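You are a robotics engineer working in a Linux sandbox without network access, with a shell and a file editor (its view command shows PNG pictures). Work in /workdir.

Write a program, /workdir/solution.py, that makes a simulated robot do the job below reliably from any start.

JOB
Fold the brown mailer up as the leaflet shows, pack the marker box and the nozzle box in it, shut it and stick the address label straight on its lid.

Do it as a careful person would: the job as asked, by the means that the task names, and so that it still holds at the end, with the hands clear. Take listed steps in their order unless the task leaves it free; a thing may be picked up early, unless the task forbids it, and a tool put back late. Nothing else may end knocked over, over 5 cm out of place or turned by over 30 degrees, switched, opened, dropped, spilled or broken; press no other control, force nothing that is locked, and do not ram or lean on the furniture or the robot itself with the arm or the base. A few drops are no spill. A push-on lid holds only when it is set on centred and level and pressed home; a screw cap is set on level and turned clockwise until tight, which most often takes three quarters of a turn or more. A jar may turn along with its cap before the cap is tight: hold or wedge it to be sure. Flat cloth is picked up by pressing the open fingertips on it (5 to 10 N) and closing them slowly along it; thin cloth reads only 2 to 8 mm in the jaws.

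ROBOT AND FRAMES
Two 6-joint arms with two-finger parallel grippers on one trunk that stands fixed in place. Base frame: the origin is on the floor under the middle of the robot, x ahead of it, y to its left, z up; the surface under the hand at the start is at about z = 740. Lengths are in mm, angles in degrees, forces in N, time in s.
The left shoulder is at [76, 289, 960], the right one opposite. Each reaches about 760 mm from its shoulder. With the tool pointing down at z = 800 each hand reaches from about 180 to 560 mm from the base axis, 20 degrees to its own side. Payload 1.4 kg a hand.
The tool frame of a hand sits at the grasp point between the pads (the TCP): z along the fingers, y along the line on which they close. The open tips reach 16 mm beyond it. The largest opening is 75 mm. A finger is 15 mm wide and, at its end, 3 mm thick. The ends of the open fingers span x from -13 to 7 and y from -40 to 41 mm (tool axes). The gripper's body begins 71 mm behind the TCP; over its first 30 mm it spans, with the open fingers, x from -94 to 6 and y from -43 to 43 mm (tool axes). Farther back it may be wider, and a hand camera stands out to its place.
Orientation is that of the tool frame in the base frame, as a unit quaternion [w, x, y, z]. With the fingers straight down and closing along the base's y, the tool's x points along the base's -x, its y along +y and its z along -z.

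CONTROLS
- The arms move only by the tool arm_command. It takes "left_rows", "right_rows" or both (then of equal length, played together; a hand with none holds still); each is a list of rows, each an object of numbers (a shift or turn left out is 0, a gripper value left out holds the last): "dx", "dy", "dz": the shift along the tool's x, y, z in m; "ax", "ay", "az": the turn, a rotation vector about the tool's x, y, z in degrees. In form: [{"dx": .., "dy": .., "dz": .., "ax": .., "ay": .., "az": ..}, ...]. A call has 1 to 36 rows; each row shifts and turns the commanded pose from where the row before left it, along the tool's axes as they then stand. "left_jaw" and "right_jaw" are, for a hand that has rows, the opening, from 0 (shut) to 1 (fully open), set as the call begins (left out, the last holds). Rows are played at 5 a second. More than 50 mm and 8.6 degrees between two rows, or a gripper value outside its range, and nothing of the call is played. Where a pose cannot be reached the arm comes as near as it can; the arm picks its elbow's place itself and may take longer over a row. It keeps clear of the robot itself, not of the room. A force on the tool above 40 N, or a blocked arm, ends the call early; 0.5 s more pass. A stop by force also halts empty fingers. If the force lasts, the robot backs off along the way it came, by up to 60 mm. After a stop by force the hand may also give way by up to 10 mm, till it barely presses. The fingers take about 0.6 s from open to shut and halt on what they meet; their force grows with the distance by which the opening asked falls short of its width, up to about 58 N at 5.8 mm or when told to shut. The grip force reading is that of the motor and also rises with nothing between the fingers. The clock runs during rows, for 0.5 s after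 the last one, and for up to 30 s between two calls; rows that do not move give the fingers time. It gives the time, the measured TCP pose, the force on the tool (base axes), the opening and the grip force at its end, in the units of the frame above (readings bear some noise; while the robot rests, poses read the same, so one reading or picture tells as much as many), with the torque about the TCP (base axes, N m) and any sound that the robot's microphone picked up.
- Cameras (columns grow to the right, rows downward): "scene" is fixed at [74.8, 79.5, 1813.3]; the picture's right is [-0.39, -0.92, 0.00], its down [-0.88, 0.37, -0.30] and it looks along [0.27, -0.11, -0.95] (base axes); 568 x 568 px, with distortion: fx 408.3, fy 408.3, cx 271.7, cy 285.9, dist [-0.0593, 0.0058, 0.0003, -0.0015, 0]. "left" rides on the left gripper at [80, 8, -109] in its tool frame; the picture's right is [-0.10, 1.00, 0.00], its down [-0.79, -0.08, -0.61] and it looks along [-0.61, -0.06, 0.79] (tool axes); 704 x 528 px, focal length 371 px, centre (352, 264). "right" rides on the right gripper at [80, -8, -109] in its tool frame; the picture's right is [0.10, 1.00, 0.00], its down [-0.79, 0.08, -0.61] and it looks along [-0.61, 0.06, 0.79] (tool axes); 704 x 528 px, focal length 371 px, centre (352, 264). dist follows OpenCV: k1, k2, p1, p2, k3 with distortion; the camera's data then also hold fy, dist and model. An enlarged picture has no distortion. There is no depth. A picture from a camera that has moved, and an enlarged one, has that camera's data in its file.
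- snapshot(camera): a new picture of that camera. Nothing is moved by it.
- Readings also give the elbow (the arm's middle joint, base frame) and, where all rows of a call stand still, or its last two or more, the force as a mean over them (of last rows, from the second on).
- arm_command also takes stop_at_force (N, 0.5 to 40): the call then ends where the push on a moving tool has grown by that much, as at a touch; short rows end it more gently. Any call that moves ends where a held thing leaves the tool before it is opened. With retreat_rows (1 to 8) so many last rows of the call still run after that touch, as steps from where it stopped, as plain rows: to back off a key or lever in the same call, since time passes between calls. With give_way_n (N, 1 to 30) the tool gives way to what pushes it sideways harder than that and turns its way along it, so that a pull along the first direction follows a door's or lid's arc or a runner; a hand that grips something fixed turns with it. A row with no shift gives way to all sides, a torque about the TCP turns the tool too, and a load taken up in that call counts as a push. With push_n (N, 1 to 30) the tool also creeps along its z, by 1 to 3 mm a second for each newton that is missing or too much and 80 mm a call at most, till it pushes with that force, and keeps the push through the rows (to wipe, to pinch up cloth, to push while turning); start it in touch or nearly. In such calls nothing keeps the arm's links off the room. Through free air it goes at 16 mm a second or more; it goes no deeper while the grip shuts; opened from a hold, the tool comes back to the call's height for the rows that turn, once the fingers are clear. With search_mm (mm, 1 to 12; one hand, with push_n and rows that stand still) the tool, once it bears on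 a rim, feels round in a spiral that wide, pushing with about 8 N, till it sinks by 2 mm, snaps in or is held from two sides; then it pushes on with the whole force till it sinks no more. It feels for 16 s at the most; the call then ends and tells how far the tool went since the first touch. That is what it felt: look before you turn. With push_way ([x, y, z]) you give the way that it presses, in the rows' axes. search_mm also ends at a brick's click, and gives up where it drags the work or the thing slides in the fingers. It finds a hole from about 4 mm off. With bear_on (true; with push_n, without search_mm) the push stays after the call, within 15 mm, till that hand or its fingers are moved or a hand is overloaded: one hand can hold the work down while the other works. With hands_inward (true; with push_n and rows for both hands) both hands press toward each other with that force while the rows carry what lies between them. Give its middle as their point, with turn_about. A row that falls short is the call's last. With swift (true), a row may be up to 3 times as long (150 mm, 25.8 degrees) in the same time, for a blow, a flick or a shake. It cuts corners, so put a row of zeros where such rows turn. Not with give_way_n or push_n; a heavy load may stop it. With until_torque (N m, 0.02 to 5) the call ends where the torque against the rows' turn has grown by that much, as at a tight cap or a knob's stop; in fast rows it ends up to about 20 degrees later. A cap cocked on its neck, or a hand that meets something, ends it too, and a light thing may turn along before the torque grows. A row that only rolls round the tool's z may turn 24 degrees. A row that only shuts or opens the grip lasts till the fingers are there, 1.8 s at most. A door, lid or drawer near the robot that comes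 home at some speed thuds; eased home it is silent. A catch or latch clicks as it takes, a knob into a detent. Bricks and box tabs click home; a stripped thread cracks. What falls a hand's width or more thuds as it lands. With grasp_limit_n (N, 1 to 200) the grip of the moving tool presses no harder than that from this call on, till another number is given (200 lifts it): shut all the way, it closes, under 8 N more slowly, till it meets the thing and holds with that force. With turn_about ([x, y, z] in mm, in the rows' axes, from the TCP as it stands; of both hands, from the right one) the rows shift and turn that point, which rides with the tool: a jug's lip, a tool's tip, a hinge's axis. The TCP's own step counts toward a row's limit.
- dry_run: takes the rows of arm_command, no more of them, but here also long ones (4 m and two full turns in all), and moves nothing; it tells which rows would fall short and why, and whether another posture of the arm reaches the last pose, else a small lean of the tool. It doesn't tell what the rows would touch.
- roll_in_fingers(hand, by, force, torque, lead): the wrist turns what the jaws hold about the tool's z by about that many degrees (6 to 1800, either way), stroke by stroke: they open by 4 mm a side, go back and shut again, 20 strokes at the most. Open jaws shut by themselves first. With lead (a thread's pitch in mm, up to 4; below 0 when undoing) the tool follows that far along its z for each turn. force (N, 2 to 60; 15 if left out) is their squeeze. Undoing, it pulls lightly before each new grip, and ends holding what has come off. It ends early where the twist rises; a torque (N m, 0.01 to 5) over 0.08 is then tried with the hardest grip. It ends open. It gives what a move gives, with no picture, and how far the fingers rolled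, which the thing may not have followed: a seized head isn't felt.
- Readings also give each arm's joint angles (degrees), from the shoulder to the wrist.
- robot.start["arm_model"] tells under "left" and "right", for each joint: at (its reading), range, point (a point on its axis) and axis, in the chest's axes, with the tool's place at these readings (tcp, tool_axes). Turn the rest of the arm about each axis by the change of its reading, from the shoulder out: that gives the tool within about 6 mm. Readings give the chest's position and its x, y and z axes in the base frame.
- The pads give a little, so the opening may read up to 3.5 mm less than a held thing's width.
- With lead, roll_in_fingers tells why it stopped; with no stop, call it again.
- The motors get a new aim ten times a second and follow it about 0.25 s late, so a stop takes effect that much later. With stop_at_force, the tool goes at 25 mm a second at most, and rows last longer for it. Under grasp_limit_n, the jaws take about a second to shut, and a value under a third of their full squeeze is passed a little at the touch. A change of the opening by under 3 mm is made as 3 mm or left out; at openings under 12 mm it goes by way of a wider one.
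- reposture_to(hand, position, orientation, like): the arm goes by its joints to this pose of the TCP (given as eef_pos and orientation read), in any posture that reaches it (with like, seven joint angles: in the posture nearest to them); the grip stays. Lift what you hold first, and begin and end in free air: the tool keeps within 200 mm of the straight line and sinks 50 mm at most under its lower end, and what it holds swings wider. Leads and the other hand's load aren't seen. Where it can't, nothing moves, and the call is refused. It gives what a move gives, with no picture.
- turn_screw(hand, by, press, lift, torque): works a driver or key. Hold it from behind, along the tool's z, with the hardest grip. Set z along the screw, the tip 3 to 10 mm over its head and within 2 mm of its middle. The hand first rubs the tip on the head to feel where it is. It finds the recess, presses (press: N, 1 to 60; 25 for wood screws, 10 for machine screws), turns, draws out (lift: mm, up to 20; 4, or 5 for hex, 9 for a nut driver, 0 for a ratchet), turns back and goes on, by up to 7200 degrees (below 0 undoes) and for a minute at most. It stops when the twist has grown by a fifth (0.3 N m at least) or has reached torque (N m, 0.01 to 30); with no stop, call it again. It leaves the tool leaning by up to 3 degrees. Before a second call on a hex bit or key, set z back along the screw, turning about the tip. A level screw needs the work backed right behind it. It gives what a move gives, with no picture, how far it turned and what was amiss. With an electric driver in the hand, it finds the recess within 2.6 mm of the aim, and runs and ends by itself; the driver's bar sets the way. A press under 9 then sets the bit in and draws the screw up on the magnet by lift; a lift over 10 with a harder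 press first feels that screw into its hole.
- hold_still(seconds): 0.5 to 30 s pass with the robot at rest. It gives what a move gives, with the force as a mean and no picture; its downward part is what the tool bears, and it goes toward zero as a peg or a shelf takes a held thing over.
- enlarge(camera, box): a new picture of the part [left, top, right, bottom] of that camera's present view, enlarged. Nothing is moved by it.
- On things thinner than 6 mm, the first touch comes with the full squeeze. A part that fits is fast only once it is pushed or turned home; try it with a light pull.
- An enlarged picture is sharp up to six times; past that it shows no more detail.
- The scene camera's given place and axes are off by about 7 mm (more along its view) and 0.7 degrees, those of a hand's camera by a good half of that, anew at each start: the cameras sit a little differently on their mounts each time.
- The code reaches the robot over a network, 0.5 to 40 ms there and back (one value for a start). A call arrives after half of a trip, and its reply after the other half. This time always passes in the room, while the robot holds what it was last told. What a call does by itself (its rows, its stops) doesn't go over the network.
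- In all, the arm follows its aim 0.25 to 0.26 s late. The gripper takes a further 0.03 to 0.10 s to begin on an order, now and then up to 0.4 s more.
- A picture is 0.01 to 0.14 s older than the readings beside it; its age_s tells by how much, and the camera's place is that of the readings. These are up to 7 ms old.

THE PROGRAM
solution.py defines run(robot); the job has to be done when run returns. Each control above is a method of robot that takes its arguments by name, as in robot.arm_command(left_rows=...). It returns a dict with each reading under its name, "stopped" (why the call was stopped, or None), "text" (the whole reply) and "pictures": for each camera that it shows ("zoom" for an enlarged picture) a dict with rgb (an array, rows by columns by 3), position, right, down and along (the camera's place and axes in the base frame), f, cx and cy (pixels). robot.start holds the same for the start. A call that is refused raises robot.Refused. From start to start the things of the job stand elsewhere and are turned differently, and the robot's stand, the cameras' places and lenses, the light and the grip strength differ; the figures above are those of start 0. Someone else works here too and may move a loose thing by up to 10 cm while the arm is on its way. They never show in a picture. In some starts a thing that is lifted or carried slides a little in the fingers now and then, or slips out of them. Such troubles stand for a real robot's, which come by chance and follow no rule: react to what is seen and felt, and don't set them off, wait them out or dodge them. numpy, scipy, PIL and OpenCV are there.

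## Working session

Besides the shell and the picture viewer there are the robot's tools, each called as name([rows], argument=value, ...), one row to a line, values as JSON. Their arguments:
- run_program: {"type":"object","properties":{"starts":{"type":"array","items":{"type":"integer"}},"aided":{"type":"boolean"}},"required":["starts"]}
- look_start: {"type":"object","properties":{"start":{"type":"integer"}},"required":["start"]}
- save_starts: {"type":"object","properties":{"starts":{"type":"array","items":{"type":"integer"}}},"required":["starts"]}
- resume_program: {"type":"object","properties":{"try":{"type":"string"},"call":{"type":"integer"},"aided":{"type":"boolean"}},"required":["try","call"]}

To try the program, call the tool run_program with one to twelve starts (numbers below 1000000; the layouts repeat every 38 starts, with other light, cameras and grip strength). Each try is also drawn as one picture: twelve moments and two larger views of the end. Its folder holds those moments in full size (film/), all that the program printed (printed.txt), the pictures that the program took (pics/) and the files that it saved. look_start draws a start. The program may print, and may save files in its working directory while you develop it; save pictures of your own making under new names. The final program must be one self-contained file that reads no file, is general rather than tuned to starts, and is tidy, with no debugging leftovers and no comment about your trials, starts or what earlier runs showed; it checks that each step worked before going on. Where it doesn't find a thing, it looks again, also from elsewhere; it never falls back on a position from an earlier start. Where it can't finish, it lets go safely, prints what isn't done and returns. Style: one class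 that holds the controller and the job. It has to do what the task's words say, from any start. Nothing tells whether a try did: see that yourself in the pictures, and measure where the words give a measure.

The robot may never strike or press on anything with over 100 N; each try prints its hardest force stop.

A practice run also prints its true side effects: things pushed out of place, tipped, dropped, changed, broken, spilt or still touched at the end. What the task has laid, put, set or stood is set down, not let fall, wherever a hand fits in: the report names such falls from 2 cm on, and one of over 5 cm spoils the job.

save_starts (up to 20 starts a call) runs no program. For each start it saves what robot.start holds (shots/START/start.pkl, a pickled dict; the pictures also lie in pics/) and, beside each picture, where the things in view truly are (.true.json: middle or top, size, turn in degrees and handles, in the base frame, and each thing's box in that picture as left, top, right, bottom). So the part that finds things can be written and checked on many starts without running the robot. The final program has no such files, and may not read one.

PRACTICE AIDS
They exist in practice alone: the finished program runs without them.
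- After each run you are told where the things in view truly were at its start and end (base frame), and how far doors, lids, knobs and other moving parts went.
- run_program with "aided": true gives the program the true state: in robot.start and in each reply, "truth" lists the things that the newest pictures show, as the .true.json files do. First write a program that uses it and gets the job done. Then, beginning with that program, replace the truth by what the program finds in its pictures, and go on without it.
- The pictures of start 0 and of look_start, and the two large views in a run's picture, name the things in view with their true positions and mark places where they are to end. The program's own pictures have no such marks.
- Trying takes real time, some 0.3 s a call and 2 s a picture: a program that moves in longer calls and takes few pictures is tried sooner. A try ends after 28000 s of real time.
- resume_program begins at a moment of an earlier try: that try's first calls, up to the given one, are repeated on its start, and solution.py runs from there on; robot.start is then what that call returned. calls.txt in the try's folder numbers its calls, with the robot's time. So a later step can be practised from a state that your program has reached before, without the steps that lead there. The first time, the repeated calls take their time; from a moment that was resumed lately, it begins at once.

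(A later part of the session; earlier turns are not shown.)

```bash
cd /workdir; cat w/eye.py
```

```text
from ctl import *


class Eye(Ctl):
    # ---- seeing

    def view(self, camera, picture):
        """A picture with its camera's pose on what carries it, and that carrier's joint readings."""
        U, _, V = np.linalg.svd(np.c_[picture['right'], picture['down'], picture['along']])
        given, fixed = pose(picture['position'], U @ V), camera == 'scene'
        view = SimpleNamespace(camera=camera, rgb=picture['rgb'], f=picture['f'], centre=np.array([picture['cx'], picture['cy']]),
                               seat=given if fixed else inv(self.read(camera)) @ given, q=None if fixed else self.joints(camera))
        view.C = self.eye(view, view.q)
        return view

    def eye(self, view, q):
        """The true pose of a view's camera when its arm reads q."""
        error = self.mount[view.camera]
        seat = pose(view.seat[:3, 3] + error[:3], rot(error[3:]) @ view.seat[:3, :3])
        return seat if q is None else self.tool(view.camera, q) @ seat

    def hide(self, view, names=()):
        """Marks what the arms and the named things cover in a view, and with these things all that lies off the table."""
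        view.hidden = silhouette(view.rgb.shape[:2], self.parts(*names), lambda P: project(view, P)[0])
        view.hidden = cv2.dilate(view.hidden, np.ones((9, 9), 'u1'))
        if names:
            v, u = np.indices(view.hidden.shape, 'f4')
            dx, dz = ((u - view.centre[0]) * row[0] + (v - view.centre[1]) * row[1] + view.f * row[2] for row in view.C[[0, 2]])
            x = view.C[0, 3] + dx * (TABLE - view.C[2, 3]) / np.minimum(dz, -1)
            view.hidden[(x < self.table[0]) | (x > self.table[1])] = 1
        for h in HANDS:
            centres, radii = self.spheres(h, self.joints(h), self.reading[h + '_width'])
            for u, scale, r in zip(*project(view, centres), radii):
                if scale * r < .45 * view.f:
                    cv2.circle(view.hidden, u.round().astype(int).tolist(), int(scale * (1.2 * r + 4)), 1, -1)
        return view

    def shoot(self, camera, points=None, names=()):
        """A new picture; that of the scene camera is enlarged to the points."""
        if camera != 'scene':
            return self.hide(self.view(camera, self.call('snapshot', camera=camera)['pictures'][camera]), names)
        u, size = project(self.lens[camera], points)[0], len(self.lens[camera].rgb)
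        half = np.clip(np.ptp(u, axis=0).max() / 2 + 12, 45, size / 2)
        middle = np.clip((u.min(0) + u.max(0)) / 2, half, size - half)
        return self.hide(self.view(camera, self.call('enlarge', camera=camera, box=[*map(float, middle - half), *map(float, middle + half)])['pictures']['zoom']), names)

    def views(self, name, cameras=('scene', *HANDS), margin=25):
        """New pictures from those cameras that have the thing in sight."""
        parts, views = self.parts(name), []
        others = [n for n in self.where if n != name] if name == 'mailer' else []
        for camera in cameras:
            lens = SimpleNamespace(**vars(self.lens[camera]))
            lens.C = self.eye(lens, None if camera == 'scene' else self.joints(camera))
            if len(self.contour(self.hide(lens, others), parts)[0]) > 15:
                points = corners_of(parts)
                views.append(self.shoot(camera, np.r_[points + margin, points - margin, points + margin * (X - Y), points - margin * (X - Y)], others))
        return views

    def contour(self, view, parts):
        """The rim points (level, index) that bound a thing's silhouette in a view, and the way out of it at each."""
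        P, along = rims_of(parts), np.concatenate([body.along @ F[:3, :3].T for F, body in parts])
        out = unit(np.cross(along, P[0] - view.C[:3, 3]) + 1e-9)
        out = np.array([-out, out]) * np.where((out * (P[1] - P[0])).sum(-1) < 0, -1, 1)[:, None]
        u, scale = project(view, P)
        mask = silhouette(view.rgb.shape[:2], parts, lambda Q: project(view, Q)[0]) | view.hidden
        clear = (sample(view.hidden, u, 1) == 0) & (scale < view.f / 30)
        for far in (.3, 3):
            clear &= sample(mask, project(view, P + out * (far + 1.5 / scale)[..., None])[0], 1) == 0
        level, index = np.nonzero(clear)
        return level, index, out[level, index]

    def fit(self, views, name, M, spread, hinges=None, reaches=(14, 9, 6, 4, 2.5, 2), wobble=1.):
        """Moves a thing's model, within `spread` and the hinges' spreads, till its silhouette meets the pictures' edges.
        Each view may be turned a little as well, since no camera is quite where it is thought to be."""
        hinges = hinges or {}
        images, count = [likeness(view.rgb, name) for view in views], 6 + len(hinges)
        prior = np.r_[spread, list(hinges.values()), np.repeat([wobble * (.03 if view.camera == 'scene' else .3) for view in views], 3)] ** -2.

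        def state(x):
            return M @ nudge(x), {**self.angles, **{n: self.angles[n] + d for n, d in zip(hinges, x[6:])}}

        x = np.zeros(len(prior))
        for reach in reaches:
            parts = bodies(name, *state(x))
            P = rims_of(parts)
            slopes = np.array([(rims_of(bodies(name, *state(x + .05 * e))) - P) / .05 for e in np.eye(len(x))[:count]])
            J, misses, shown = [np.zeros((0, len(x)))], [np.zeros(0)], 0
            for k, view, image in zip(range(count, len(x), 3), views, images):
                level, index, out = self.contour(view, parts)
                rays = P[level, index] - view.C[:3, 3]
                points = view.C[:3, 3] + rays @ rot(x[k:k + 3]).T
                steps = np.maximum(reach / 14, .4 / project(view, points)[1])[:, None] * np.arange(-17, 18)
                u = project(view, points[:, None] + out[:, None] * steps[..., None])[0]
                values, covered = np.cumsum(sample(image, u), 1), np.cumsum(sample(view.hidden, u, 1), 1)
                edges = (2 * values[:, 4:-4] - values[:, :-8] - values[:, 8:]) / 4 * (covered[:, 8:] == covered[:, :-8])
                peak = np.clip((edges * (1 - np.linspace(-.6, .6, edges.shape[1]) ** 2)).argmax(1), 1, edges.shape[1] - 2)
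                a, b, c = (edges[np.arange(len(peak)), peak + i] for i in (-1, 0, 1))
                miss = (peak - 12.5 + np.clip((a - c) / (2 * (a - 2 * b + c) - 1e-6), -1, 1)) * steps[:, 18]
                rows = np.zeros((len(index), len(x)))
                rows[:, :count], rows[:, k:k + 3] = (slopes[:, level, index] * out).sum(-1).T, np.radians(np.cross(rays, out))
                J.append(rows[b > .14])
                misses.append(miss[b > .14])
                shown += len(index)
            J, misses, d = np.concatenate(J), np.concatenate(misses), np.zeros(len(x))
            for _ in range(5):
                rest = misses - J @ d
                weight = 1 / (1 + (rest / max(.9, reach / 4)) ** 2) / 6
                known = J.T @ (J * weight[:, None]) + np.diag(prior)
                d = np.linalg.solve(known, J.T @ (weight * misses) - prior * x)
            x = x + d
        met = np.sum(np.abs(rest) < 1.8)
        return SimpleNamespace(M=state(x)[0], angles=state(x)[1], met=met, share=met / max(shown, 1), cov=np.linalg.inv(known)[:6, :6])

    def search(self, views, name, middle, span, yaws, z=None, cell=4, whole=True):
        """The pose within `span` of `middle` where a thing's silhouette stands out best in the pictures."""
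        z = (TABLE if name == 'mailer' else SHAPES[name][0]) if z is None else z
        size = np.linalg.norm(corners_of(bodies(name, np.eye(4), self.angles)), axis=1).max()
        k, (m, n) = int(1.15 * size / cell) + 8, (np.ones(2) * span / cell).astype(int)
        grid = np.stack(np.meshgrid(np.arange(-m - k, m + k + 1) * cell + middle[0], np.arange(-n - k, n + k + 1) * cell + middle[1], z, indexing='ij'), -1)[:, :, 0]
        tops = []
        for view in views:
            u = project(view, grid)[0]
            seen = (sample(view.hidden, u, 1) == 0).astype('f4')
            tops.append((seen, seen * sample(likeness(view.rgb, name, whole), u)))
        best = []
        for yaw in yaws:
            sums, parts = np.zeros((2, 2, 2 * m + 1, 2 * n + 1)), bodies(name, flat(*middle[:2], yaw, z), self.angles)
            for view, top in zip(views, tops):
                eye = view.C[:3, 3]
                inside = silhouette((2 * k + 1,) * 2, parts, lambda P: ((eye + (P - eye) * (eye[2] - z) / np.maximum(eye[2] - P[:, 2:], 20))[:, 1::-1] - middle[1::-1]) / cell + k)
                ring = cv2.dilate(inside, np.ones((9, 9), 'u1')) - inside
                sums += [[cv2.matchTemplate(image, (mask / max(mask.sum(), 1)).astype('f4'), cv2.TM_CCORR) for image in top] for mask in (inside, ring)]
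            means = sums[:, 1] / (sums[:, 0] + 1e-3)
            score = (means[0] - means[1]) * np.sqrt(np.clip(sums[:, 0].min(0) / .8, 0, 1))
            i, j = np.unravel_index(score.argmax(), score.shape)
            best.append((score[i, j], middle[0] + (i - m) * cell, middle[1] + (j - n) * cell, yaw))
        score, *found = max(best)
        return flat(*found, z), score

    def vantages(self, h, point, count, far=(190, 340)):
        """Postures, as unlike each other as may be, in which the hand's camera looks at the point."""
        q = self.random.uniform([-95, -10, 20, -50, 50, -108], [95, 100, 150, 80, 130, 108], (60000, 6))
        tools = self.tool(h, q)
        seen = np.einsum('nji,nj->ni', tools[:, :3, :3], point - tools[:, :3, 3])
        Q = put(inv(self.lens[h].seat), seen)
        q = q[(tools[:, 2, 2] < -.6) & (Q[:, 2] > far[0]) & (Q[:, 2] < far[1]) & (np.abs(Q[:, 0]) < .4 * Q[:, 2]) &
              (np.abs(Q[:, 1] / Q[:, 2] + .28) < .22) & (np.abs(tools[:, 1, 3] - point[1]) < 200) &
              (tools[:, 2, :3] @ self.lens[h].seat[:3, 3] + tools[:, 2, 3] > point[2] + 175)]
        q = q[self.clearance(h, q, 75) > 45]
        chosen = []
        while len(chosen) < min(count, len(q)):
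            apart = [np.linalg.norm((q - p) * [1, 1, 1, 1, 1.5, .7], axis=1) for p in chosen or [q.mean(0)]]
            chosen.append(q[np.min(apart, 0).argmax() if chosen else apart[0].argmin()])
        return sorted(chosen, key=lambda p: p[5])

    def find(self, views, name, middle=(450, 0), span=(280, 620), z=None):
        """Searches the pictures for a thing and fits it there; None if nothing looks like it."""
        cell, least = {'mailer': (6, .35), 'leaflet': (6, .33), 'board': (4, .3), 'label': (3, .6)}.get(name, (3, .22))
        yaws = np.arange(*{'mailer': (-180, 180), 'leaflet': (-120, -59)}.get(name, (-180, 0)), 6)
        M, score = self.search(views, name, np.array(middle), np.array(span), yaws, z, cell, False)
        M, near = self.search(views, name, M[:3, 3], 10 * cell, yaws, z, cell)
        if max(score, near * (name not in BOXES)) < least:
            return None
        M = self.search(views, name, M[:3, 3], 5 * cell, yaw_of(M) + np.arange(-6, 7, 2), z, cell)[0]
        return self.fit(views, name, M, [12, 12, .01, .01, .01, 5], reaches=(12, 8, 5, 3, 2)).M

    def discover(self, *names, least=0):
        """Finds things on the table. The hands look from at least so many more places, and from others while any is missing."""
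        views = [self.shoot('scene', np.array([(x, y, TABLE) for x in (150, 750) for y in (-620, 620)]))] + [self.shoot(h) for h in HANDS]
        missing = list(names)
        for count, (h, x, y) in enumerate(((None, 0, 0), ('left', 460, 340), ('right', 480, -390), ('left', 380, 120), ('right', 380, -150),
                                           ('left', 350, 420), ('right', 350, -480))):
            for q in self.vantages(h, np.array([x, y, TABLE + 40]), 1, (300, 440)) if h else ():
                self.travel(h, (self.tool(h, q), FREE), 75)
                views.append(self.shoot(h))
                self.park(h)
            for name in list(missing) * (count >= least):
                near = {'mailer': ((400, -40), (210, 350)), 'leaflet': ((620, 0), (240, 620)),
                        'board': (self.where.get(BOXES[0], np.eye(4))[:2, 3], (140, 140))}
                M = self.find(views, name, *near.get(name, ()))
                if M is not None:
                    self.where[name] = M
                    missing.remove(name)
            if not missing:
                return
        raise RuntimeError(f"cannot find the {' or the '.join(missing)}")

    def scan(self, views, M, hinge):
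        """The angle of a hinge at which the mailer's silhouette best covers the brown in the pictures."""
        angles = np.arange(0, 97, 4)
        gains = -np.abs(angles - self.angles[hinge]) * 8.
        for view in views:
            worth = (np.clip(likeness(view.rgb, 'mailer'), 0, 1) - .5) * (view.hidden == 0) / project(view, M[:3, 3])[1] ** 2
            for i, angle in enumerate(angles):
                parts = bodies('mailer', M, {**self.angles, hinge: angle})
                gains[i] += worth[silhouette(worth.shape, parts, lambda P: project(view, P)[0]) > 0].sum()
        return float(angles[gains.argmax()])

    def match(self, views, M, hinges):
        """Fits the mailer from M on: first its place, then the angles of the named hinges as well."""
        spread, before = [8, 8, .01, .01, .01, 3], self.angles
        fit = self.fit(views, 'mailer', M, spread)
        if hinges:
            self.angles = dict(before)
            for hinge in hinges:
                self.angles[hinge] = self.scan(views, fit.M, hinge)
            fit = self.fit(views, 'mailer', fit.M, spread, dict.fromkeys(hinges, 5))
        self.angles = before
        return fit

    def look(self, *hinges):
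        """Finds the mailer anew, with the angles of the named hinges. Tells how far it lies from where it was thought to be."""
        if self.dry:
            return 0
        before = self.M
        fit = self.match(self.views('mailer'), before, hinges)
        if fit.share < .65:
            views = self.views('mailer', margin=120)
            moved = self.match(views, self.search(views, 'mailer', before[:3, 3], 140, yaw_of(before) + np.arange(-40, 41, 4))[0], hinges)
            fit = moved if moved.share > fit.share + .1 else fit
        self.where['mailer'], self.angles = flat(*fit.M[:2, 3], yaw_of(fit.M)), fit.angles
        far, turn = gap(before, self.M)
        return far + 2 * turn

    def locate(self, name, cameras):
        """Finds a small thing anew near its last place, and gives up the move if it has gone."""
        if not self.dry:
            before = self.where[name]
            M = self.find(self.views(name, cameras, 40), name, before[:2, 3], (45, 45), before[2, 3])
            self.expect(M is not None, f'the {name} is not where it was')
            self.where[name] = M = M if M[:3, 0] @ before[:3, 0] > 0 else M @ flat(0, 0, 180, 0)
            self.expect(gap(M, before)[0] < 25 and gap(M, before)[1] < 20, f'the {name} has moved')

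    def in_hand(self, h, name, held):
        """Where the hand holds a box, in the box's frame; `held` is where it took it."""
        if self.dry:
            return held
        self.where[name] = self.tool(h) @ inv(held)
        fit = self.fit([self.shoot(h)], name, self.where[name], [8, 3, 4, 4, 8, 8], reaches=(12, 8, 5, 3, 2))
        return inv(fit.M) @ self.tool(h) if fit.share > .5 else held

    def fingertips(self, h, views):
        """Pixels of the open fingers' ends, which are dark in all of the hand's pictures."""
        red, lens = np.max([view.rgb[..., 0] for view in views], 0).astype('f4'), SimpleNamespace(**vars(self.lens[h]))
        lens.C, found = lens.seat, []
        for u, v in project(lens, FINGER_ENDS)[0].astype(int):
            patch = cv2.resize(red[v - 40:v + 50, u - 40:u + 40], None, fx=4, fy=4, interpolation=cv2.INTER_CUBIC)
            dark = patch < (np.percentile(patch[:80], 30) + np.percentile(patch[-100:], 15)) / 2
            _, labels, sizes, _ = cv2.connectedComponentsWithStats(cv2.morphologyEx(dark.astype('u1'), cv2.MORPH_OPEN, np.ones((9, 9), 'u1')))
            rows, columns = np.nonzero(labels == 1 + sizes[1:, 4].argmax())
            found.append([u - 40.5 + (columns[rows < rows.min() + 12].mean() + .5) / 4, v - 40.5 + rows.min() / 4])
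        return np.array(found)

    def adjust(self, sights, ends):
        """Solves for the errors of joints, trunk and cameras that make all sights of the flat blank agree."""
        spread = np.r_[np.tile([1, 1, 1, 2, 2.5, 2.5, 3, 3, 3, .3, .3, .3], 2), 10, 10, 8, .5, .5, 1, 5, .5, 1, 30, 30, 10]
        start, trunk = self.M, pose([0, 0, 900])
        weights = [np.linalg.inv(np.linalg.cholesky(cov / 4 + np.diag([.7] * 3 + [.17] * 3) ** 2 * (view.camera != 'scene'))) for view, _, cov in sights]

        def misses(x):
            errors = x * spread
            for i, h in enumerate(HANDS):
                self.offset[h], self.mount[h] = errors[12 * i:12 * i + 6], errors[12 * i + 6:12 * i + 12]
            self.mount['scene'], self.stand = errors[24:30], trunk @ nudge(np.r_[0, 0, errors[30:33], 0]) @ inv(trunk)
            self.where['mailer'], out = start @ flat(*errors[33:], 0), [x]
            for (view, seen, _), weight in zip(sights, weights):
                E = inv(self.eye(view, view.q) @ seen) @ self.M
                out.append(weight @ np.r_[E[:3, 3], np.degrees(cv2.Rodrigues(E[:3, :3])[0][:, 0])])
            for h in HANDS:
                lens = SimpleNamespace(**{**vars(self.lens[h]), 'C': self.eye(self.lens[h], None)})
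                out.append((project(lens, FINGER_ENDS)[0] - ends[h]).ravel() / .8)
            return np.concatenate(out)

        x = np.zeros(36)
        for scale in (100, 10, 4, 3, 3):
            rest = misses(x)
            J = np.array([misses(x + 1e-3 * e) - rest for e in np.eye(36)]).T * 1e3
            weight = np.r_[np.ones(36), 1 / (1 + (rest[36:] / scale) ** 2)]
            x -= np.linalg.solve(J.T @ (J * weight[:, None]), J.T @ (weight * rest))
        return misses(x)

    def calibrate(self):
        """Looks at the flat blank from many postures to learn where the hands and cameras truly are."""
        for _ in range(3):
            views = self.views('mailer', ['scene'])
            for h in HANDS:
                for q in self.vantages(h, self.M[:3, 3], 9):
                    self.travel(h, (self.tool(h, q), FREE), 75)
                    views.append(self.shoot(h, names=['leaflet', 'board']))
                self.park(h)
            if self.solve_errors(views + self.views('mailer', ['scene'])):
                return
            self.discover('mailer')
        raise RuntimeError('the pictures of the blank do not agree')

    def solve_errors(self, views):
        """Calibrates from pictures of the flat blank and finds the table's edge; false if the blank moved between them."""
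        ends = {h: self.fingertips(h, [view for view in views if view.camera == h]) for h in HANDS}
        for reaches in ((24, 16, 10, 6, 4, 2.5, 2), (8, 5, 3, 2, 2)):
            sights = []
            for view in views:
                view.C, M = self.eye(view, view.q), self.M
                if reaches[0] > 10:
                    M = self.search([view], 'mailer', M[:3, 3], 42, yaw_of(M) + np.arange(-6, 7, 3), cell=6)[0]
                fit = self.fit([view], 'mailer', M, [30, 30, 20, 4, 4, 4], reaches=reaches, wobble=.01)
                if fit.share > .6 and fit.met > 30:
                    sights.append((view, inv(view.C) @ fit.M, fit.cov))
            misses = self.adjust(sights, ends)[36:-8].reshape(-1, 6)
        good = [view.camera for (view, _, _), miss in zip(sights, misses) if np.linalg.norm(miss) < 8]
        ahead = np.arange(160, 1100, 3.)
        grid, sums = np.array([[(x, y, TABLE) for y in range(-300, 301, 10)] for x in ahead]), np.zeros((2, len(ahead)))
        for view in views:
            view.C = self.eye(view, view.q)
            u = project(view, grid)[0]
            seen = sample(view.hidden | silhouette(view.hidden.shape, self.parts('mailer'), lambda P: project(view, P)[0]), u, 1) == 0
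            sums += (seen * (sample(likeness(view.rgb, 'mailer'), u) > .45)).sum(1), seen.sum(1)
        off = ahead[sums[0] > .5 * sums[1] + 5]
        self.table = off[off < self.M[0, 3] - 100].max(initial=160), off[off > self.M[0, 3] + 250].min(initial=1100)
        return min(map(good.count, HANDS)) >= 5 and good.count('scene') == 2
```

```bash
cd /workdir; cat w/ops.py
```

```text
from eye import *


class Ops(Eye):
    # ---- handling the mailer

    def finger(self, p, R, toward, jaw, force=O):
        """A waypoint that puts the pad of the finger on the side `toward` at p."""
        back = -np.sign(R[:, 1] @ toward) * R[:, 1] * jaw / 2
        return self.place(p + back, R, force, np.cross(-back, force))

    def verify(self):
        """Looks again with the hands close to the mailer, and gives up the move if the mailer has gone."""
        self.expect(self.look() < 20, 'the mailer has moved')

    def hold(self, h, p, jaw=75, lean=35, force=15, turn=0, against=O):
        """Presses the mailer down at p with both fingertips."""
        p, best = np.array([*p, 0.])[:3], (-99, np.eye(3))
        for more, round_by in ((0, 0), (9, 0), (15, -20), (0, -30), (-14, 0), (0, 30), (-14, -40), (15, -55)):
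            out = heading((turn + round_by) * SIDE[h]) * SIDE[h]
            R = tilt(out, (-out, min(lean + more, 40)))
            low, high = (self.solve(h, self.M @ pose(P, R)) for P in (p, p + 35 * Z - 10 * out))
            room = -99 if low is None or high is None else min(
                self.clearance(h, low, jaw, ['fingers']), 60 * (1.1 - yielding(self.arm[h], low, np.r_[-force * Z, O])[1]))
            best = (room, R) if room > best[0] + 4 else best
            if best[0] > 6:
                break
        R = best[1]
        self.travel(h, self.place(p + 35 * Z, R), jaw)
        self.verify()
        self.move(h, [self.place(p + 12 * Z, R)])
        self.settle(h, 2)
        self.move(h, [self.place(p + 5 * Z, R), self.place(p + 4 * Z, R, against - force * Z)], 12)

    def bear(self, h, G, force=O, high=0):
        """Sends a hand that holds the mailer to G, raised by `high` or bearing on the mailer with a force."""
        self.move(h, [self.place(G[:3, 3] + high * Z, G[:3, :3], force)], 8)

    def take(self, h, name, camera, lean):
        """Pinches an upright flap from above; gives the place and the orientation of the grip."""
        panel, F = PANELS[name], folded(np.eye(4), self.angles)[name]
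        p = put(F, panel.hinge + (26 * panel.out + 86 * Y if 'ear' in name else 42 * panel.out + 45 * camera))
        across = np.eye(3) - np.outer(F[:3, 2], F[:3, 2])
        R = frame(across @ tilt(camera, (-camera, lean))[:, 2], across @ camera)
        self.travel(h, self.place(p - 55 * R[:, 2], R), 28)
        self.verify()
        self.move(h, [self.place(p, R)], 10)
        self.settle(h, 1.5)
        self.pinch(h, name, 30)
        return p, R

    def release(self, h):
        self.grip(h, 24)
        self.lift(h, 55, -self.meant(h)[:3, 2])

    def carry(self, M, h, *handle):
        """Moves the mailer to M by a flap."""
        p, R = self.take(h, *handle)
        self.move(h, [self.place(p + Z, R)])
        self.where['mailer'] = M
        self.move(h, [self.place(p + Z, R)], 12, 3)
        self.settle(h, 2)
        self.release(h)

    def drag(self, M, h, turn):
        """Shifts the mailer to M under two fingertips, in short pulls that let no force build up."""
        shut = self.angles['lid'] > 80
        self.hold(h, (0, 0, 63 * shut), 60, 12, 7, turn)
        G, pressed, friction = self.meant(h), self.at(h), 3.
        for _ in range(30):
            way = put(inv(self.M), M[:3, 3])
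            if np.linalg.norm(way) < 4:
                break
            self.where['mailer'] = self.M @ pose(way * min(1, 14 / np.linalg.norm(way)))
            self.bear(h, G, friction * unit(way) - 7 * Z)
            behind = (pressed - self.at(h))[:3, 3] * [1, 1, 0] * (not self.dry)
            self.where['mailer'], friction = self.M @ pose(-behind), np.clip(friction + .1 * behind @ unit(way), 1, 8)
        self.bear(h, G, -7 * Z)
        self.lift(h)

    def peel(self, h, holder, push=7.5, jaw=32):
        """Raises a flat back ear by the friction of one pad on its edge, far enough for it to stay off the table."""
        g, u, name, top = OTHER[h], SIDE[h] * X, f'{h} back ear', 44
        hinge = 89.9 * u + 82 * Y + .5 * Z

        def way(a, inward=0, up=0, out=0, high=0, leaning=None):
            R = tilt(-Y, (Y, 10), (-u, 8 + max(0, (leaning or a) - 14) * .55))
            G = self.finger(hinge + swung(u, a, 52.1 + out) + high * Z, R, u, jaw)[0]
            return G, self.place(O, R, swung(u, a, -inward, up))[1]

        self.travel(h, way(0, out=8, high=30), jaw)
        self.hold(g, *holder, against=u * push / 4)
        self.verify()
        self.move(h, [way(0, out=5, high=7)], 6)
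        self.settle(h)
        self.move(h, [way(0, 0, -2, 3), way(0, 0, -4, 3)], 4)
        self.move(h, [way(0, 5, -4), way(0, push, -4)], 4, firm=True)
        for angles in ((0, 1, 2, 4, 7, 10, 13), (15, 17, 19), (22, 25, 28), (33, 38, top)):
            self.move(h, [way(a, push * (1 - max(0, a - 24) / 60), push / 4 * min(1, (a + 1) / 14)) for a in angles], 4)
            self.expect(self.lag(h) @ swung(u, angles[-1], 1) < 18, f'the {h} hand slipped off the {name}')
        self.wait(4)
        self.move(h, [way(top * .7, 4, 1, leaning=top)] + [way(top * .45, out=out, high=high, leaning=top) for out, high in ((0, 0), (15, 0), (15, 35))], 8)
        self.angles[name] = 22.

    def prise(self, h, lean):
        """Slips a finger under the flat front wall while the other hand lifts the blank by an ear, then bends the wall up."""
        g, u, top, force = OTHER[h], SIDE[h] * X, 66, 4.

        def way(a, up=0, off=O):
            R = tilt(u, (-u, 15), (Y, np.interp(a, (20, top), (44, 24))))
            p = 34 * u - 56.4 * Y + swung(-Y, a, 64.8) + 19 * R[:, 2] + off
            return self.finger(p, R, -Y, self.jaw[h], swung(-Y, a, -.3 * up, up))

        self.jaw[h] = 75
        self.travel(h, way(17, off=40 * Z - 26 * Y))
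        p, R = self.take(g, f'{g} back ear', -Y, lean)
        self.move(h, [way(17, off=4 * Z - 26 * Y)], 10)
        self.move(g, [self.place(p + 50 * Z, rot(X * -3) @ R)], 8)
        self.move(h, [way(17)], 6)
        self.settle(h, 1.5)
        for high in (24, 16, 9, 3):
            if self.lag(g)[2] > -6:
                self.move(g, [self.place(p + high * Z, R)], 6)
        self.release(g)
        self.hold(g, -28 * u + 5 * Y, 36, 35, 16, 10)
        for a in np.linspace(24, top, 5):
            self.move(h, [way(a, force)], 5)
            force = np.clip(force + .15 * self.lag(h) @ swung(-Y, a, 0, 1), 1, 9)
        self.wait(5)
        self.move(h, [way(48, force / 2), way(30), way(30, off=-22 * Y), way(30, off=50 * Z - 22 * Y)], 8)
        self.angles['front wall'] = 33.

    def fold(self, h, name, along, length, camera, holder, side, force):
        """Pushes a raised flap over as far as it goes, so that it springs back to about upright."""
        u, rest, top = PANELS[name].out, np.clip(self.angles[name], 12, 70), 145
        hinge = PANELS[name].hinge + along

        def way(a, inward=0, up=0, off=O):
            p = hinge + swung(u, a, length) + swung(u, max(a, 65), -13, -4)
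            p[2] = max(p[2], 2.5 + 6 * np.sin(np.radians(side)))
            return self.place(p + off, tilt(camera, (-camera, side), (-u, np.interp(a, (30, 90), (20, 30)))), swung(u, a, -inward, up))

        self.travel(h, way(rest, off=14 * u + 30 * Z), 0)
        if holder:
            self.hold(OTHER[h], *holder)
        self.verify()
        self.move(h, [way(rest, off=12 * u)], 8)
        self.settle(h, 1.5)
        self.move(h, [way(rest), way(rest, 3 * (rest < 40))] +
                  [way(a, np.interp(a, (20, 60), (force, 0)), .8 * force) for a in np.arange(rest + 4, 60, 8)], 5)
        for a in np.linspace(72, top, 6):
            self.move(h, [way(a, 0, force)], 6)
            force = np.clip(force + .15 * self.lag(h) @ swung(u, a, 0, 1), 1, 12)
        self.wait(8)
        self.angles[name] = 83. if self.lag(h) @ swung(u, top, 0, 1) < 7.5 else 68.
        self.move(h, [way(top - 75 * t, 0, force * (1 - t)) for t in (.2, .4, .6, .8, 1)] + [way(top - 75, off=8 * u + 40 * Z)], 10)

    def front_wall(self, h):
        u = SIDE[h] * X
        self.fold(h, 'front wall', 68 * u, 64.8, u, (35 * Y - 15 * u, 16, 40, 16, 20), 25, 4.5)

    def back_ear(self, h):
        name, holder = f'{h} back ear', (45 * Y, 75, 25, 15, 0)
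        if self.angles[name] < 14:
            self.peel(h, holder)
            holder = None
        self.fold(h, name, 84 * Y, 52.1, -Y, holder, 12, 2.5)

    def front_ear(self, side, h):
        """Pinches an ear of the upright front wall from above and twists it in."""
        g, name = SIDE[side], f'{side} front ear'
        rest = np.clip(self.angles[name], 0, 70)
        skew = max(0, 20 - rest)

        def way(ear, wall=86, high=0, skew=0):
            up = swung(-Y, wall, 1)
            p = np.array([g * 89.9, -56.4, MID]) + up * (38 + high) + rot(up * g * ear) @ X * g * 28
            return self.place(p, frame(-up, rot(up * g * (ear + skew)) @ X * -g))

        self.hold(OTHER[h], (-SIDE[h] * 165, 5), force=15)
        self.travel(h, way(rest, self.angles['front wall'], 50, skew), 32)
        self.verify()
        self.move(h, [way(rest, self.angles['front wall'], 0, skew)], 10)
        self.settle(h, 1.5)
        self.pinch(h, name, 25)
        self.move(h, [way(a) for a in np.linspace(rest + skew, 150, 14)], turn=5)
        self.wait(8)
        self.move(h, [way(a) for a in (135, 120, 105, 90, 85)])
        self.grip(h, 25)
        self.move(h, [way(85, high=55)])
        self.angles[name] = 85.

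    def pinch(self, h, name, limit=200, least=1.):
        self.expect(self.grip(h, 0, limit) > least, f'the {h} hand missed the {name}')

    def swing(self, h, keep=False):
        """Turns the back wall up by an ear, as far as the wrist goes. Unless it is kept, it is let spring back."""
        g, name, rest = SIDE[h], f'{h} back ear', np.clip(self.angles['back wall'], 0, 88)
        slant = 42 if keep else min(rest, 42)
        top = 48 + slant

        def way(b, press=0, high=0):
            F = folded(np.eye(4), {'back wall': b, name: self.angles[name]})[name]
            z, x = F[:3, :3] @ heading(slant * g) * -g, F[:3, :3] @ rot(Z * slant * g) @ -Y
            p = put(F, [g * (89.9 + 22), 56.4 + 26, MID]) - z * high
            return self.place(p, frame(z, x), -press * Z, X * press * (56.6 + p[1]))

        self.travel(h, way(rest, high=55), 26)
        self.verify()
        self.move(h, [way(rest)], 10)
        self.settle(h, 1.5)
        self.pinch(h, name)
        self.move(h, [way(b, min(3, .2 * (b - rest)) if rest < 5 else 2 * (b - rest) / (top - rest)) for b in np.linspace(rest, top, 10)[1:]], turn=3)
        self.angles['back wall'] = top
        if not keep:
            self.wait(8)
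            self.angles['back wall'] = end = max(rest, .65 * (top - 13))
            self.move(h, [way(b, 2 * (b - end) / (top - end)) for b in np.linspace(top, end, 5)[1:]], turn=4)
            self.grip(h, 26)
            self.move(h, [way(end, high=55)])

    def back_wall(self, h):
        """Creases the back wall, stroke by stroke, till it stays well up."""
        self.hold(OTHER[h], (-30 * SIDE[h], -10), 50, 30, 15)
        for _ in range(5):
            if self.angles['back wall'] < 39:
                self.swing(h)
                self.look('back wall')

    def side_wall(self, h):
        """Locks a side wall. The other hand holds the back wall up by its ear, or the mailer by the wall that is locked."""
        g = OTHER[h]
        if g in self.locked:
            self.travel(g, self.astride(g, 90), 34)
            self.verify()
            self.move(g, [self.astride(g, 45), self.astride(g, 22)], 10)
            self.settle(g, 2)
            self.pinch(g, f'{g} wall', least=4)
        else:
            self.swing(g, True)
        self.roll(h)
        self.latch(h)

    def astride(self, h, z, press=0):
        """A waypoint with the fingers on both sides of a rolled wall, and the palm on its top when z is low."""
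        R = tilt(-Y, (Y, 46))
        return self.place(90 * SIDE[h] * X + 28 * Y + z * Z, R, -press * Z, np.cross(R @ [6, 0, -87], -press * Z))

    def roll(self, h):
        """Slips a finger under a side wall while the other hand lifts the mailer, raises the wall and rolls it over the ears."""
        g = OTHER[h]
        u, held = SIDE[h] * X, self.meant(g)
        hinge, raised = 93.2 * u + MID * Z, pose(held[:3, 3], rot(Y * -3 * SIDE[h] * (g in self.locked)) @ held[:3, :3])

        def way(p, y, side, lean, force=O):
            return self.finger(p + y * Y, tilt(-Y, (Y, side), (-u, lean)), -u, self.jaw[h], force)

        def rising(a, force=1.5, off=O):
            lean = np.interp(a, (10, 60), (32, 20))
            p = hinge + swung(u, a, 135) + swung(u, max(a, 85 - lean), -np.interp(a, (20, 90), (21, 28)), -4)
            return way(p + off, np.interp(a, (15, 60), (24, 6)), np.interp(a, (10, 70), (8, 38)), lean, swung(u, a, 0, force))

        self.jaw[h] = 0
        self.travel(h, rising(10, 0, 24 * u + 35 * Z))
        self.bear(g, raised, high=38)
        self.move(h, [rising(10, 0, 18 * u)], 8)
        self.settle(h, 1.5)
        self.move(h, [rising(10, 0), rising(18, .5)], 6)
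        self.bear(g, held)
        self.bear(g, held, -8 * Z)
        self.move(h, [rising(a) for a in np.linspace(24, 60, 6)], 8)
        for self.jaw[h] in (14, 32, 50):
            self.move(h, [rising(60)] * 2, 8)
        self.move(h, [rising(a) for a in (70, 80, 90)] +
                  [way(hinge + 65 * Z - 3 * u + swung(u, a, 42, -4), 6, 38, 20, swung(u, a, 0, 3)) for a in (105, 130, 155, 180)] +
                  [way(48 * u + 54 * Z, 10, 40, 10, -3 * Z)], 8)
        self.jaw[h] = 25
        self.move(h, [way(72 * u + 50 * Z, 12, 42, 0, -2 * Z)], 4, grasp_limit_n=200)
        self.wait(3)
        self.move(h, [way(74 * u + 26 * Z, 26, 46, 0, -Z)], 6)

    def latch(self, h):
        """Holds the tabs of a rolled wall over their slots, between fingers that hardly squeeze, and presses them home with the palm."""
        self.heard = ''
        for width in (10.3, 9.8, 10.7, 10, 9.4, 10.4, 11.1, 9.9, 10.6, 9.2):
            self.jaw[h] = 15
            self.move(h, [self.astride(h, 19)] * 2, 12)
            self.grip(h, width)
            self.move(h, [self.astride(h, 15, 3)] + [self.astride(h, 14, 21)] * 4, 12)
            if 'click' in self.heard or self.dry:
                break
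        self.grip(h, 16)
        self.wait(3)
        self.move(h, [self.astride(h, 22)], 12)
        self.expect('click' in self.heard, f'the {h} wall did not click home')
        self.locked += (h,)
        self.angles.update({f'{h} {name}': 90. for name in ('outer wall', 'wall top', 'inner wall', 'front ear', 'back ear')})
        self.angles.update({'front wall': 90., 'back wall': 90.})
```

```bash
cd /workdir; cat w/lid.py; cat w/job.py
```

```text
from ops import *


class Lid(Ops):
    def grasp(self, name, end, lean, skew, side, high=0):
        """A pose with the fingers on the long sides of a box."""
        camera = rot(Z * skew) @ self.where[name][:3, 0] * end
        R = tilt(camera, (-camera, lean), (np.cross(Z, camera), side))
        return pose(self.where[name][:3, 3] + (high - 4 + abs(side) / 3) * Z, R)

    def pack(self, name, h, grip):
        """Takes a box by its long sides and lays it in the mailer, on what is there already."""
        self.travel(h, (self.grasp(name, *grip, 80), FREE), 75)
        self.locate(name, [h])
        source, above = self.where[name], self.grasp(name, *grip, 45)
        self.move(h, [(self.grasp(name, *grip, 25), FREE)])
        self.settle(h, 1.5)
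        self.move(h, [(self.grasp(name, *grip), FREE)], 8)
        self.pinch(h, name, 20, 38)
        try:
            self.stow(name, h, above, rot(X * 7) @ rot(Z * 90 * (1 - SIDE[h] * grip[0])))
        except RuntimeError:
            self.where[name] = source
            if self.reading[h + '_width'] > 38 and not self.dry:
                self.travel(h, (above, FREE))
                self.move(h, [(self.grasp(name, *grip, 2), FREE)], 8)
            raise
        self.locate(name, [h])
        corners = put(inv(self.M), corners_of(self.parts(name)))
        self.expect((np.abs(corners[:, :2] - [0, 3]) < [80, 49]).all(), f'the {name} does not lie in the middle of the mailer')
        del self.where[name]
        self.packed += (name,)

    def stow(self, name, h, above, R):
        """Carries the box in the hand over the side wall and sets it down."""
        held, floor = inv(self.where[name]) @ self.tool(h), 2 * MID + 20 * len(self.packed)
        over = 190 * SIDE[h] * X - 20 * Y + 95 * Z

        def way(p, press=0):
            G = pose(p, R) @ held
            return self.place(G[:3, 3], G[:3, :3], -press * Z)

        self.move(h, [(above, FREE), way(over)])
        self.look()
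        self.move(h, [way(over), way([0, -12, 95])])
        self.expect(self.reading[h + '_width'] > 38, f'the {name} has slipped out')
        held = self.in_hand(h, name, held)
        self.move(h, [way([0, -12, 90])])
        self.settle(h, 1.5)
        self.move(h, [way([0, -2, floor + 24]), way([0, -2, floor + 12], 2)], 8)
        self.grip(h, min(75, self.reading[h + '_width'] + 12))
        self.move(h, [way([0, -14, 95])], 10)
        self.where[name] = self.M @ pose([0, -2, floor + 10])

    def wing(self, h):
        """Pushes a wing of the upright lid round from behind as far as it goes, while the other hand holds the tray down."""
        u, name = SIDE[h] * X, f'{h} wing'
        rest = np.clip(self.angles[name], 0, 75)

        def way(a, push=0, off=0, high=0):
            along, behind = rot(-SIDE[h] * a * Z) @ u, rot(-SIDE[h] * a * Z) @ Y
            p = 82.3 * u + (56.4 - 1.5 * push * behind[1]) * Y + (112 + high) * Z + 40 * along + (6 + off) * behind
            R = tilt(heading(-90 - 20 * SIDE[h]), (Y, np.interp(a, (0, 75, 150), (-10, 10, 46))), (-u, 52))
            return self.place(p, R, -push * behind)

        self.hold(OTHER[h], -10 * u - 5 * Y + 43 * Z, 0, 35, 15, -68)
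        self.travel(h, way(rest, off=16, high=20), 0)
        self.verify()
        self.move(h, [way(rest, off=10)], 8)
        self.settle(h, 1.5)
        self.move(h, [way(rest, 1)] + [way(a, 3 if 50 < a < 120 else 4) for a in np.linspace(rest + 10, 155, 11)], 6)
        self.wait(8)
        self.move(h, [way(a, 4 * (a - 80) / 75) for a in (140, 120, 100, 80)] + [way(80, off=20)], 10)
        self.angles[name] = 90.

    def crease(self, h, top=75):
        """Pinches the tuck flap and turns it forward."""
        u, rest = SIDE[h] * X, np.clip(self.angles['tuck flap'], 0, 30)

        def way(t, back=0, press=0):
            F = folded(np.eye(4), {'back wall': 90, 'tuck flap': t})['tuck flap']
            R = F[:3, :3] @ frame(rot(Z * -SIDE[h] * 35) @ -Y, u)
            return self.place(put(F, 40 * u + (231 + 18) * Y + MID * Z) - back * R[:, 2], R, press * (-Z - .3 * Y))

        self.travel(h, way(rest, 60), 36)
        self.verify()
        self.move(h, [way(rest, 50)])
        self.settle(h, 1.5)
        self.move(h, [way(rest)], 10)
        self.pinch(h, 'tuck flap', 30)
        self.move(h, [way(t, 0, 6) for t in np.linspace(rest, top, 9)], turn=4)
        self.wait(8)
        self.angles['tuck flap'] = rest = .65 * (top - 13)
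        self.move(h, [way(t, 0, 6 * (t - rest) / (top - rest)) for t in np.linspace(top, rest, 4)[1:]])
        self.grip(h, 26)
        self.move(h, [way(rest, 60)])

    def shut(self, h):
        """Combs the tuck flap down, takes it and the lid between the fingers, steers it behind the front wall and presses the lid home."""
        u, rest = SIDE[h] * X, self.angles['tuck flap']

        def comb(t, push=0, high=0):
            lid = np.interp(t, (25, 65, 90, 125), (0, 6, 6, 0))
            F = folded(np.eye(4), {'back wall': 90, 'lid': lid, 'tuck flap': t})['tuck flap']
            R = tilt(u, (-u, 30), (Y, np.interp(t, (37, 125), (12, 0))))
            return self.finger(put(F, 20 * u + (231 + 44) * Y) + high * Z, R, -Y, 66, push * F[:3, 2])

        def corner(lid, press, lean, depth=36):
            F = folded(np.eye(4), {'back wall': 90, 'lid': lid})['lid']
            R = tilt(u, (-u, np.interp(lid, (0, 60), (30, 15))), (Y, lean))
            return self.finger(put(F, 20 * u + (231 - depth) * Y), R, Y, self.jaw[h], np.interp(lid, (0, 15, 25), (0, 1.5, 0)) * F[:3, 2] - press * Z)

        self.travel(h, comb(rest, high=25), 66)
        self.verify()
        self.move(h, [comb(rest, high=22)])
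        self.settle(h, 1.5)
        self.move(h, [comb(rest)] + [comb(t, np.interp(t, (rest, 100), (0, 3.5))) for t in np.linspace(rest, 115, 7)[1:]], 8)
        self.jaw[h] = 38
        self.move(h, [corner(0, 4, -8)], 6, grasp_limit_n=200)
        self.move(h, [corner(a, np.interp(a, (15, 30, 50), (5, 3, 2)), .65 * a - 8) for a in (8, 16, 25, 36, 48, 60, 70)], 15, 8)
        for a, self.jaw[h], lean in ((74, 42, 32), (76, 50, 24), (78, 60, 16), (80, 72, 10)):
            self.move(h, [corner(a, 3.5, lean, 32)], 15, 8)
        self.move(h, [corner(a, press, 6, 28) for a, press in ((86, 4), (90, 8), (90, 14))], 5)
        self.wait(8)
        self.lift(h, 50)
        self.angles.update({'lid': 90., 'tuck flap': 90.})

    def label(self, end, lean):
        if not self.peeled:
            self.take_label('right', end, lean)
        self.lay_label('right', end, lean - 9)

    def take_label(self, h, end, lean):
        """Peels the label off its feeder by its free end."""
        def way(y, z):
            return self.where['label'] @ pose(y * Y + z * Z + swung(Y, lean, self.jaw[h] / 2), tilt(end * X, (Y, lean))), FREE

        self.jaw[h] = 40
        self.travel(h, way(-60, 40))
        self.locate('label', ['scene', h])
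        self.move(h, [way(-53, 5), way(-46, -14)], 10)
        self.settle(h)
        self.move(h, [way(-30, -14), way(-29, 2), way(-21, 4)], 3)
        for self.jaw[h] in (27, 14):
            self.move(h, [way(-21, 4)], 4)
        self.jaw[h] = 0
        self.move(h, [way(-21, 4)] * 4, 2, grasp_limit_n=6)
        self.pinch(h, 'label', 6, .2)
        self.move(h, [way(.23 * n - 21, .64 * n) for n in (20, 35, 50, 64)] + [way(-6, 80), way(-30, 110)], 4)
        self.expect(self.reading[h + '_width'] > .2, 'the label has slipped out')
        self.peeled = end, lean

    def lay_label(self, h, end, lean):
        """Rolls the label onto the lid, far end first, while the other hand presses that end on; then dabs all of it down."""
        g, R = OTHER[h], tilt(end * X, (Y, lean))

        def way(n, high=0, back=0):
            return self.place(np.array([22, .34 * n - 23 - back, 66.5 + .75 * n + high]) + swung(Y, lean, self.jaw[h] / 2), R)

        def dab(x, y, high, force=0):
            return self.place([22 + x, y, 68 + high], tilt(-SIDE[h] * X, (SIDE[h] * X, 28)), -force * Z)

        self.travel(h, way(67, 55))
        self.travel(g, dab(-20, 28, 85), 0)
        self.verify()
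        self.move(h, [way(67, 45), way(67, 12)], 8)
        self.settle(h)
        self.move(h, [way(n) for n in (64, 45, 25, 8)], 4)
        self.move(g, [dab(0, 25, 12)])
        self.settle(g)
        self.move(g, [dab(0, 25, 2), dab(0, 25, 0, 8)], 6)
        self.jaw[h], self.peeled = 14, None
        self.move(h, [way(8)] * 2)
        self.move(h, [way(8, 3, 50), way(8, 50, 50)], 5)
        self.labelled = True
        self.park(h)
        self.move(g, [dab(0, 25, 14)], 8)
        self.jaw[g] = 12
        for y in (27, 0, -27):
            for x in (-13, 13):
                self.move(g, [dab(x, y, 14), dab(x, y, 2), dab(x, y, 0, 8), dab(x, y, 2), dab(x, y, 14)], 8)
from lid import *


class Job(Lid):
    # ---- the job

    def room(self, M, points):
        """Free room round these points of the mailer, were it to stand at M."""
        P = put(M, points) + 8 * Z
        return min(put(M, PANELS['bottom'].corners)[:, 0].min() - self.table[0] - 5,
                   *(box_gap(P, 0, (F, np.maximum(half, (10, 10, 14)))) for F, half in self.obstacles(['mailer'])))

    def handles(self):
        """The flaps by which the mailer can be carried, each with a side for the hand's camera."""
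        if self.angles['lid'] > 45:
            return []
        ears = [(f'{h} back ear', -Y) for h in HANDS if self.angles[f'{h} back ear'] > 70 and self.angles['back wall'] < 10]
        return [('front wall', u) for u in (X, -X) if self.angles['front wall'] > 70] + ears

    def shifts(self, M):
        """The ways in which a hand could bring the mailer to M."""
        hands = ['left'] if self.peeled else sorted(HANDS, key=lambda h: SIDE[h] * (M + self.M)[1, 3])
        ways = [('carry', M, h, *handle, lean) for lean in (10, 30, 42) for h in hands for handle in self.handles()]
        ways = ways or [('drag', M, h, turn) for h in hands for turn in (-50, -90, 0)]
        return (way for way in ways if self.rehearse(self.M, (), *way) > 0)

    def leeway(self, M, ways, later=()):
        """The room for the best of these ways with the mailer at M, but no more than there is for the best of the later ones."""
        rooms = []
        for action, *arguments in ways:
            rooms.append(self.rehearse(M, {'label': ('label', 'feeder'), 'pack': (*BOXES, 'board')}.get(action, ()), action, *arguments))
        return min(max(rooms), self.leeway(M @ pose(-20 * Y), later)) if later and max(rooms) > -5 else max(rooms)

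    def arrange(self, ways, later=()):
        """The first of these ways that is open where the mailer stands; else a way to bring it to where one is."""
        points = rims_of(bodies('mailer', np.eye(4), self.angles))[0, ::2]
        here, best = self.room(self.M, points), (0, None)
        for way in ways * bool(here > -5):
            if self.leeway(self.M, [way], later) > -5 * self.shifted:
                return way
        yaws = range(-125, -49, 5) if self.handles() else [yaw_of(self.M)]
        spots = [(x, y, yaw) for x in range(335, 491, 15) for y in range(-240, 121, 15) for yaw in yaws]
        spots.sort(key=lambda p: np.linalg.norm((np.array(p) - (395, 0, -90)) * (1.5, .6, 4)))
        tried = np.zeros((1, 3))
        for spot in spots:
            if np.linalg.norm((tried - spot) * (1, .6, 3), axis=1).min() < 16 + len(tried) / 5:
                continue
            M = flat(*spot)
            room = self.room(M, points)
            if room > best[0]:
                tried = np.r_[tried, [spot]]
                if min(self.room(between(self.M, M, t), points) for t in np.linspace(0, 1, 9)) > max(min(0, here), -5) - 2:
                    room = min(room, self.leeway(M, ways, later))
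                    if room > best[0] and (way := next(self.shifts(M), None)):
                        best = room, way
            if best[0] > 10 - len(tried) / 6 and best[1] or len(tried) > 100:
                break
        self.expect(best[1] or later, 'there is no place for the mailer')
        return best[1] or self.arrange(ways)

    def packings(self, name):
        """The ways to pack a box, the squarest grips first."""
        grips = [(end, lean, skew, side) for end in (1, -1) for lean in (10, 20, 0, 30, 40) for skew in (0, 14, -14, 25, -25) for side in (0, 12, -12)]
        grips.sort(key=lambda grip: abs(grip[1] - 12) + 2 * abs(grip[2]) + 4 * abs(grip[3]))
        ways = (('pack', name, h, grip) for grip in grips for h in HANDS
                if all(self.solve(h, self.grasp(name, *grip, high)) is not None for high in (0, 70)))
        return list(islice(ways, 4))

    def labellings(self):
        grips = [self.peeled] if self.peeled else [(end, lean) for lean in (55, 46) for end in (1, -1)]
        return [('label', *grip) for grip in grips]

    def withdraw(self):
        """Lets go, draws the hands back along their fingers and parks them."""
        for h in sorted(HANDS, key=lambda h: np.linalg.norm(self.load[h])):
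            if self.clearance(h, self.goal[h], self.jaw[h]) < 10:
                if self.jaw[h] == 0 and self.reading[h + '_width'] > .2 and not self.peeled:
                    self.grip(h, min(75, self.reading[h + '_width'] + 14))
                back, home = -self.meant(h)[:3, 2], unit(put(inv(self.M), self.arm[h].points[1]) - self.meant(h)[:3, 3])
                ways = (way for way in unit([back + .5 * Z, Z, Z + home, home]) if self.rehearse(self.M, (), 'lift', h, 60, way) > -99)
                for way in islice(ways, 1):
                    self.lift(h, 60, way)
        for h in sorted(HANDS, key=lambda h: -self.tool(h)[2, 3]):
            self.park(h)

    def steps(self):
        """The steps that are not done: the name of each, the hinges that it turns, and the ways to do it."""
        angle, both = self.angles, ('right', 'left')
        if not self.locked:
            if ears := [h for h in both if angle[f'{h} back ear'] < 72]:
                yield f'fold the {ears[0]} back ear', [f'{h} back ear' for h in ears], [('back_ear', h) for h in ears]
            if angle['front wall'] < 20:
                yield 'prise up the front wall', ['front wall'], [('prise', h, lean) for lean in (10, 28) for h in both]
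            if angle['front wall'] < 72:
                yield 'raise the front wall', ['front wall'], [('front_wall', h) for h in both]
            for h in both:
                if angle[f'{h} front ear'] < 72:
                    yield f'fold the {h} front ear', [f'{h} front ear', 'front wall'], [('front_ear', h, g) for g in (h, OTHER[h])]
            if angle['back wall'] < 38:
                yield 'raise the back wall', ['back wall'], [('back_wall', h) for h in both]
        for count in range(len(self.locked), 2):
            hinges = [f'{h} {name}' for h in HANDS if h not in self.locked for name in ('outer wall', 'wall top', 'inner wall')]
            yield f"lock the {('first', 'second')[count]} side wall", ['back wall'] + hinges, [('side_wall', h) for h in HANDS if h not in self.locked]
        for name in BOXES:
            if name not in self.packed:
                yield f'pack the {name}', [], self.packings(name)
        if angle['lid'] < 84:
            for h in both:
                if angle[f'{h} wing'] < 80:
                    yield f'fold the {h} wing', [f'{h} wing'], [('wing', h)]
            if angle['tuck flap'] < 25:
                yield 'crease the tuck flap', ['tuck flap'], [('crease', h) for h in both]
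            yield 'shut the lid', ['lid'], [('shut', h) for h in both]
        if not self.labelled:
            yield 'stick the label on', [], self.labellings()

    def prepare(self):
        for h in HANDS:
            self.park(h)
        self.discover('mailer', 'leaflet')
        for h in HANDS:
            self.park(h)
        self.calibrate()
        self.discover('leaflet', 'label', *BOXES, 'board', least=2)
        self.where['feeder'] = self.where['label']

    def refind(self, name):
        """Looks all over the table for a box or the label that is not where it was."""
        self.discover(name, least=1)
        if name == 'label':
            self.where['feeder'] = self.where['label']
            return
        M = self.where[name]
        on = [(np.abs(put(inv(F), M[:3, 3])[:2]) < half).all() for F, half in ((self.M, (85, 55)), (self.where['board'], (110, 85)))]
        M[2, 3] = TABLE + 10 + (2 * MID + 20 * len(self.packed) if on[0] else 8 * on[1])

    def step(self, name, hinges, ways):
        """Tries a step, or what has to go before it. Tells what was tried."""
        action, arguments, lost = None, (), None
        try:
            self.expect(ways, 'it is out of reach')
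            action, *arguments = self.arrange(ways, self.labellings() if ways[0][0] == 'shut' else ())
            getattr(self, action)(*arguments)
        except RuntimeError as trouble:
            print(f'Trouble while trying to {name}: {trouble}.')
            lost = arguments[0] if action == 'pack' else 'label' if action == 'label' and not (self.peeled or self.labelled) else None
        self.shifted = action in ('carry', 'drag')
        self.withdraw()
        self.look(*() if self.shifted else hinges)
        if lost:
            self.refind(lost)
        return action

    def work(self):
        tries = []
        while step := next(self.steps(), None):
            tries.append((step[0], self.step(*step)))
            if tries.count(tries[-1]) > 4:
                return
```

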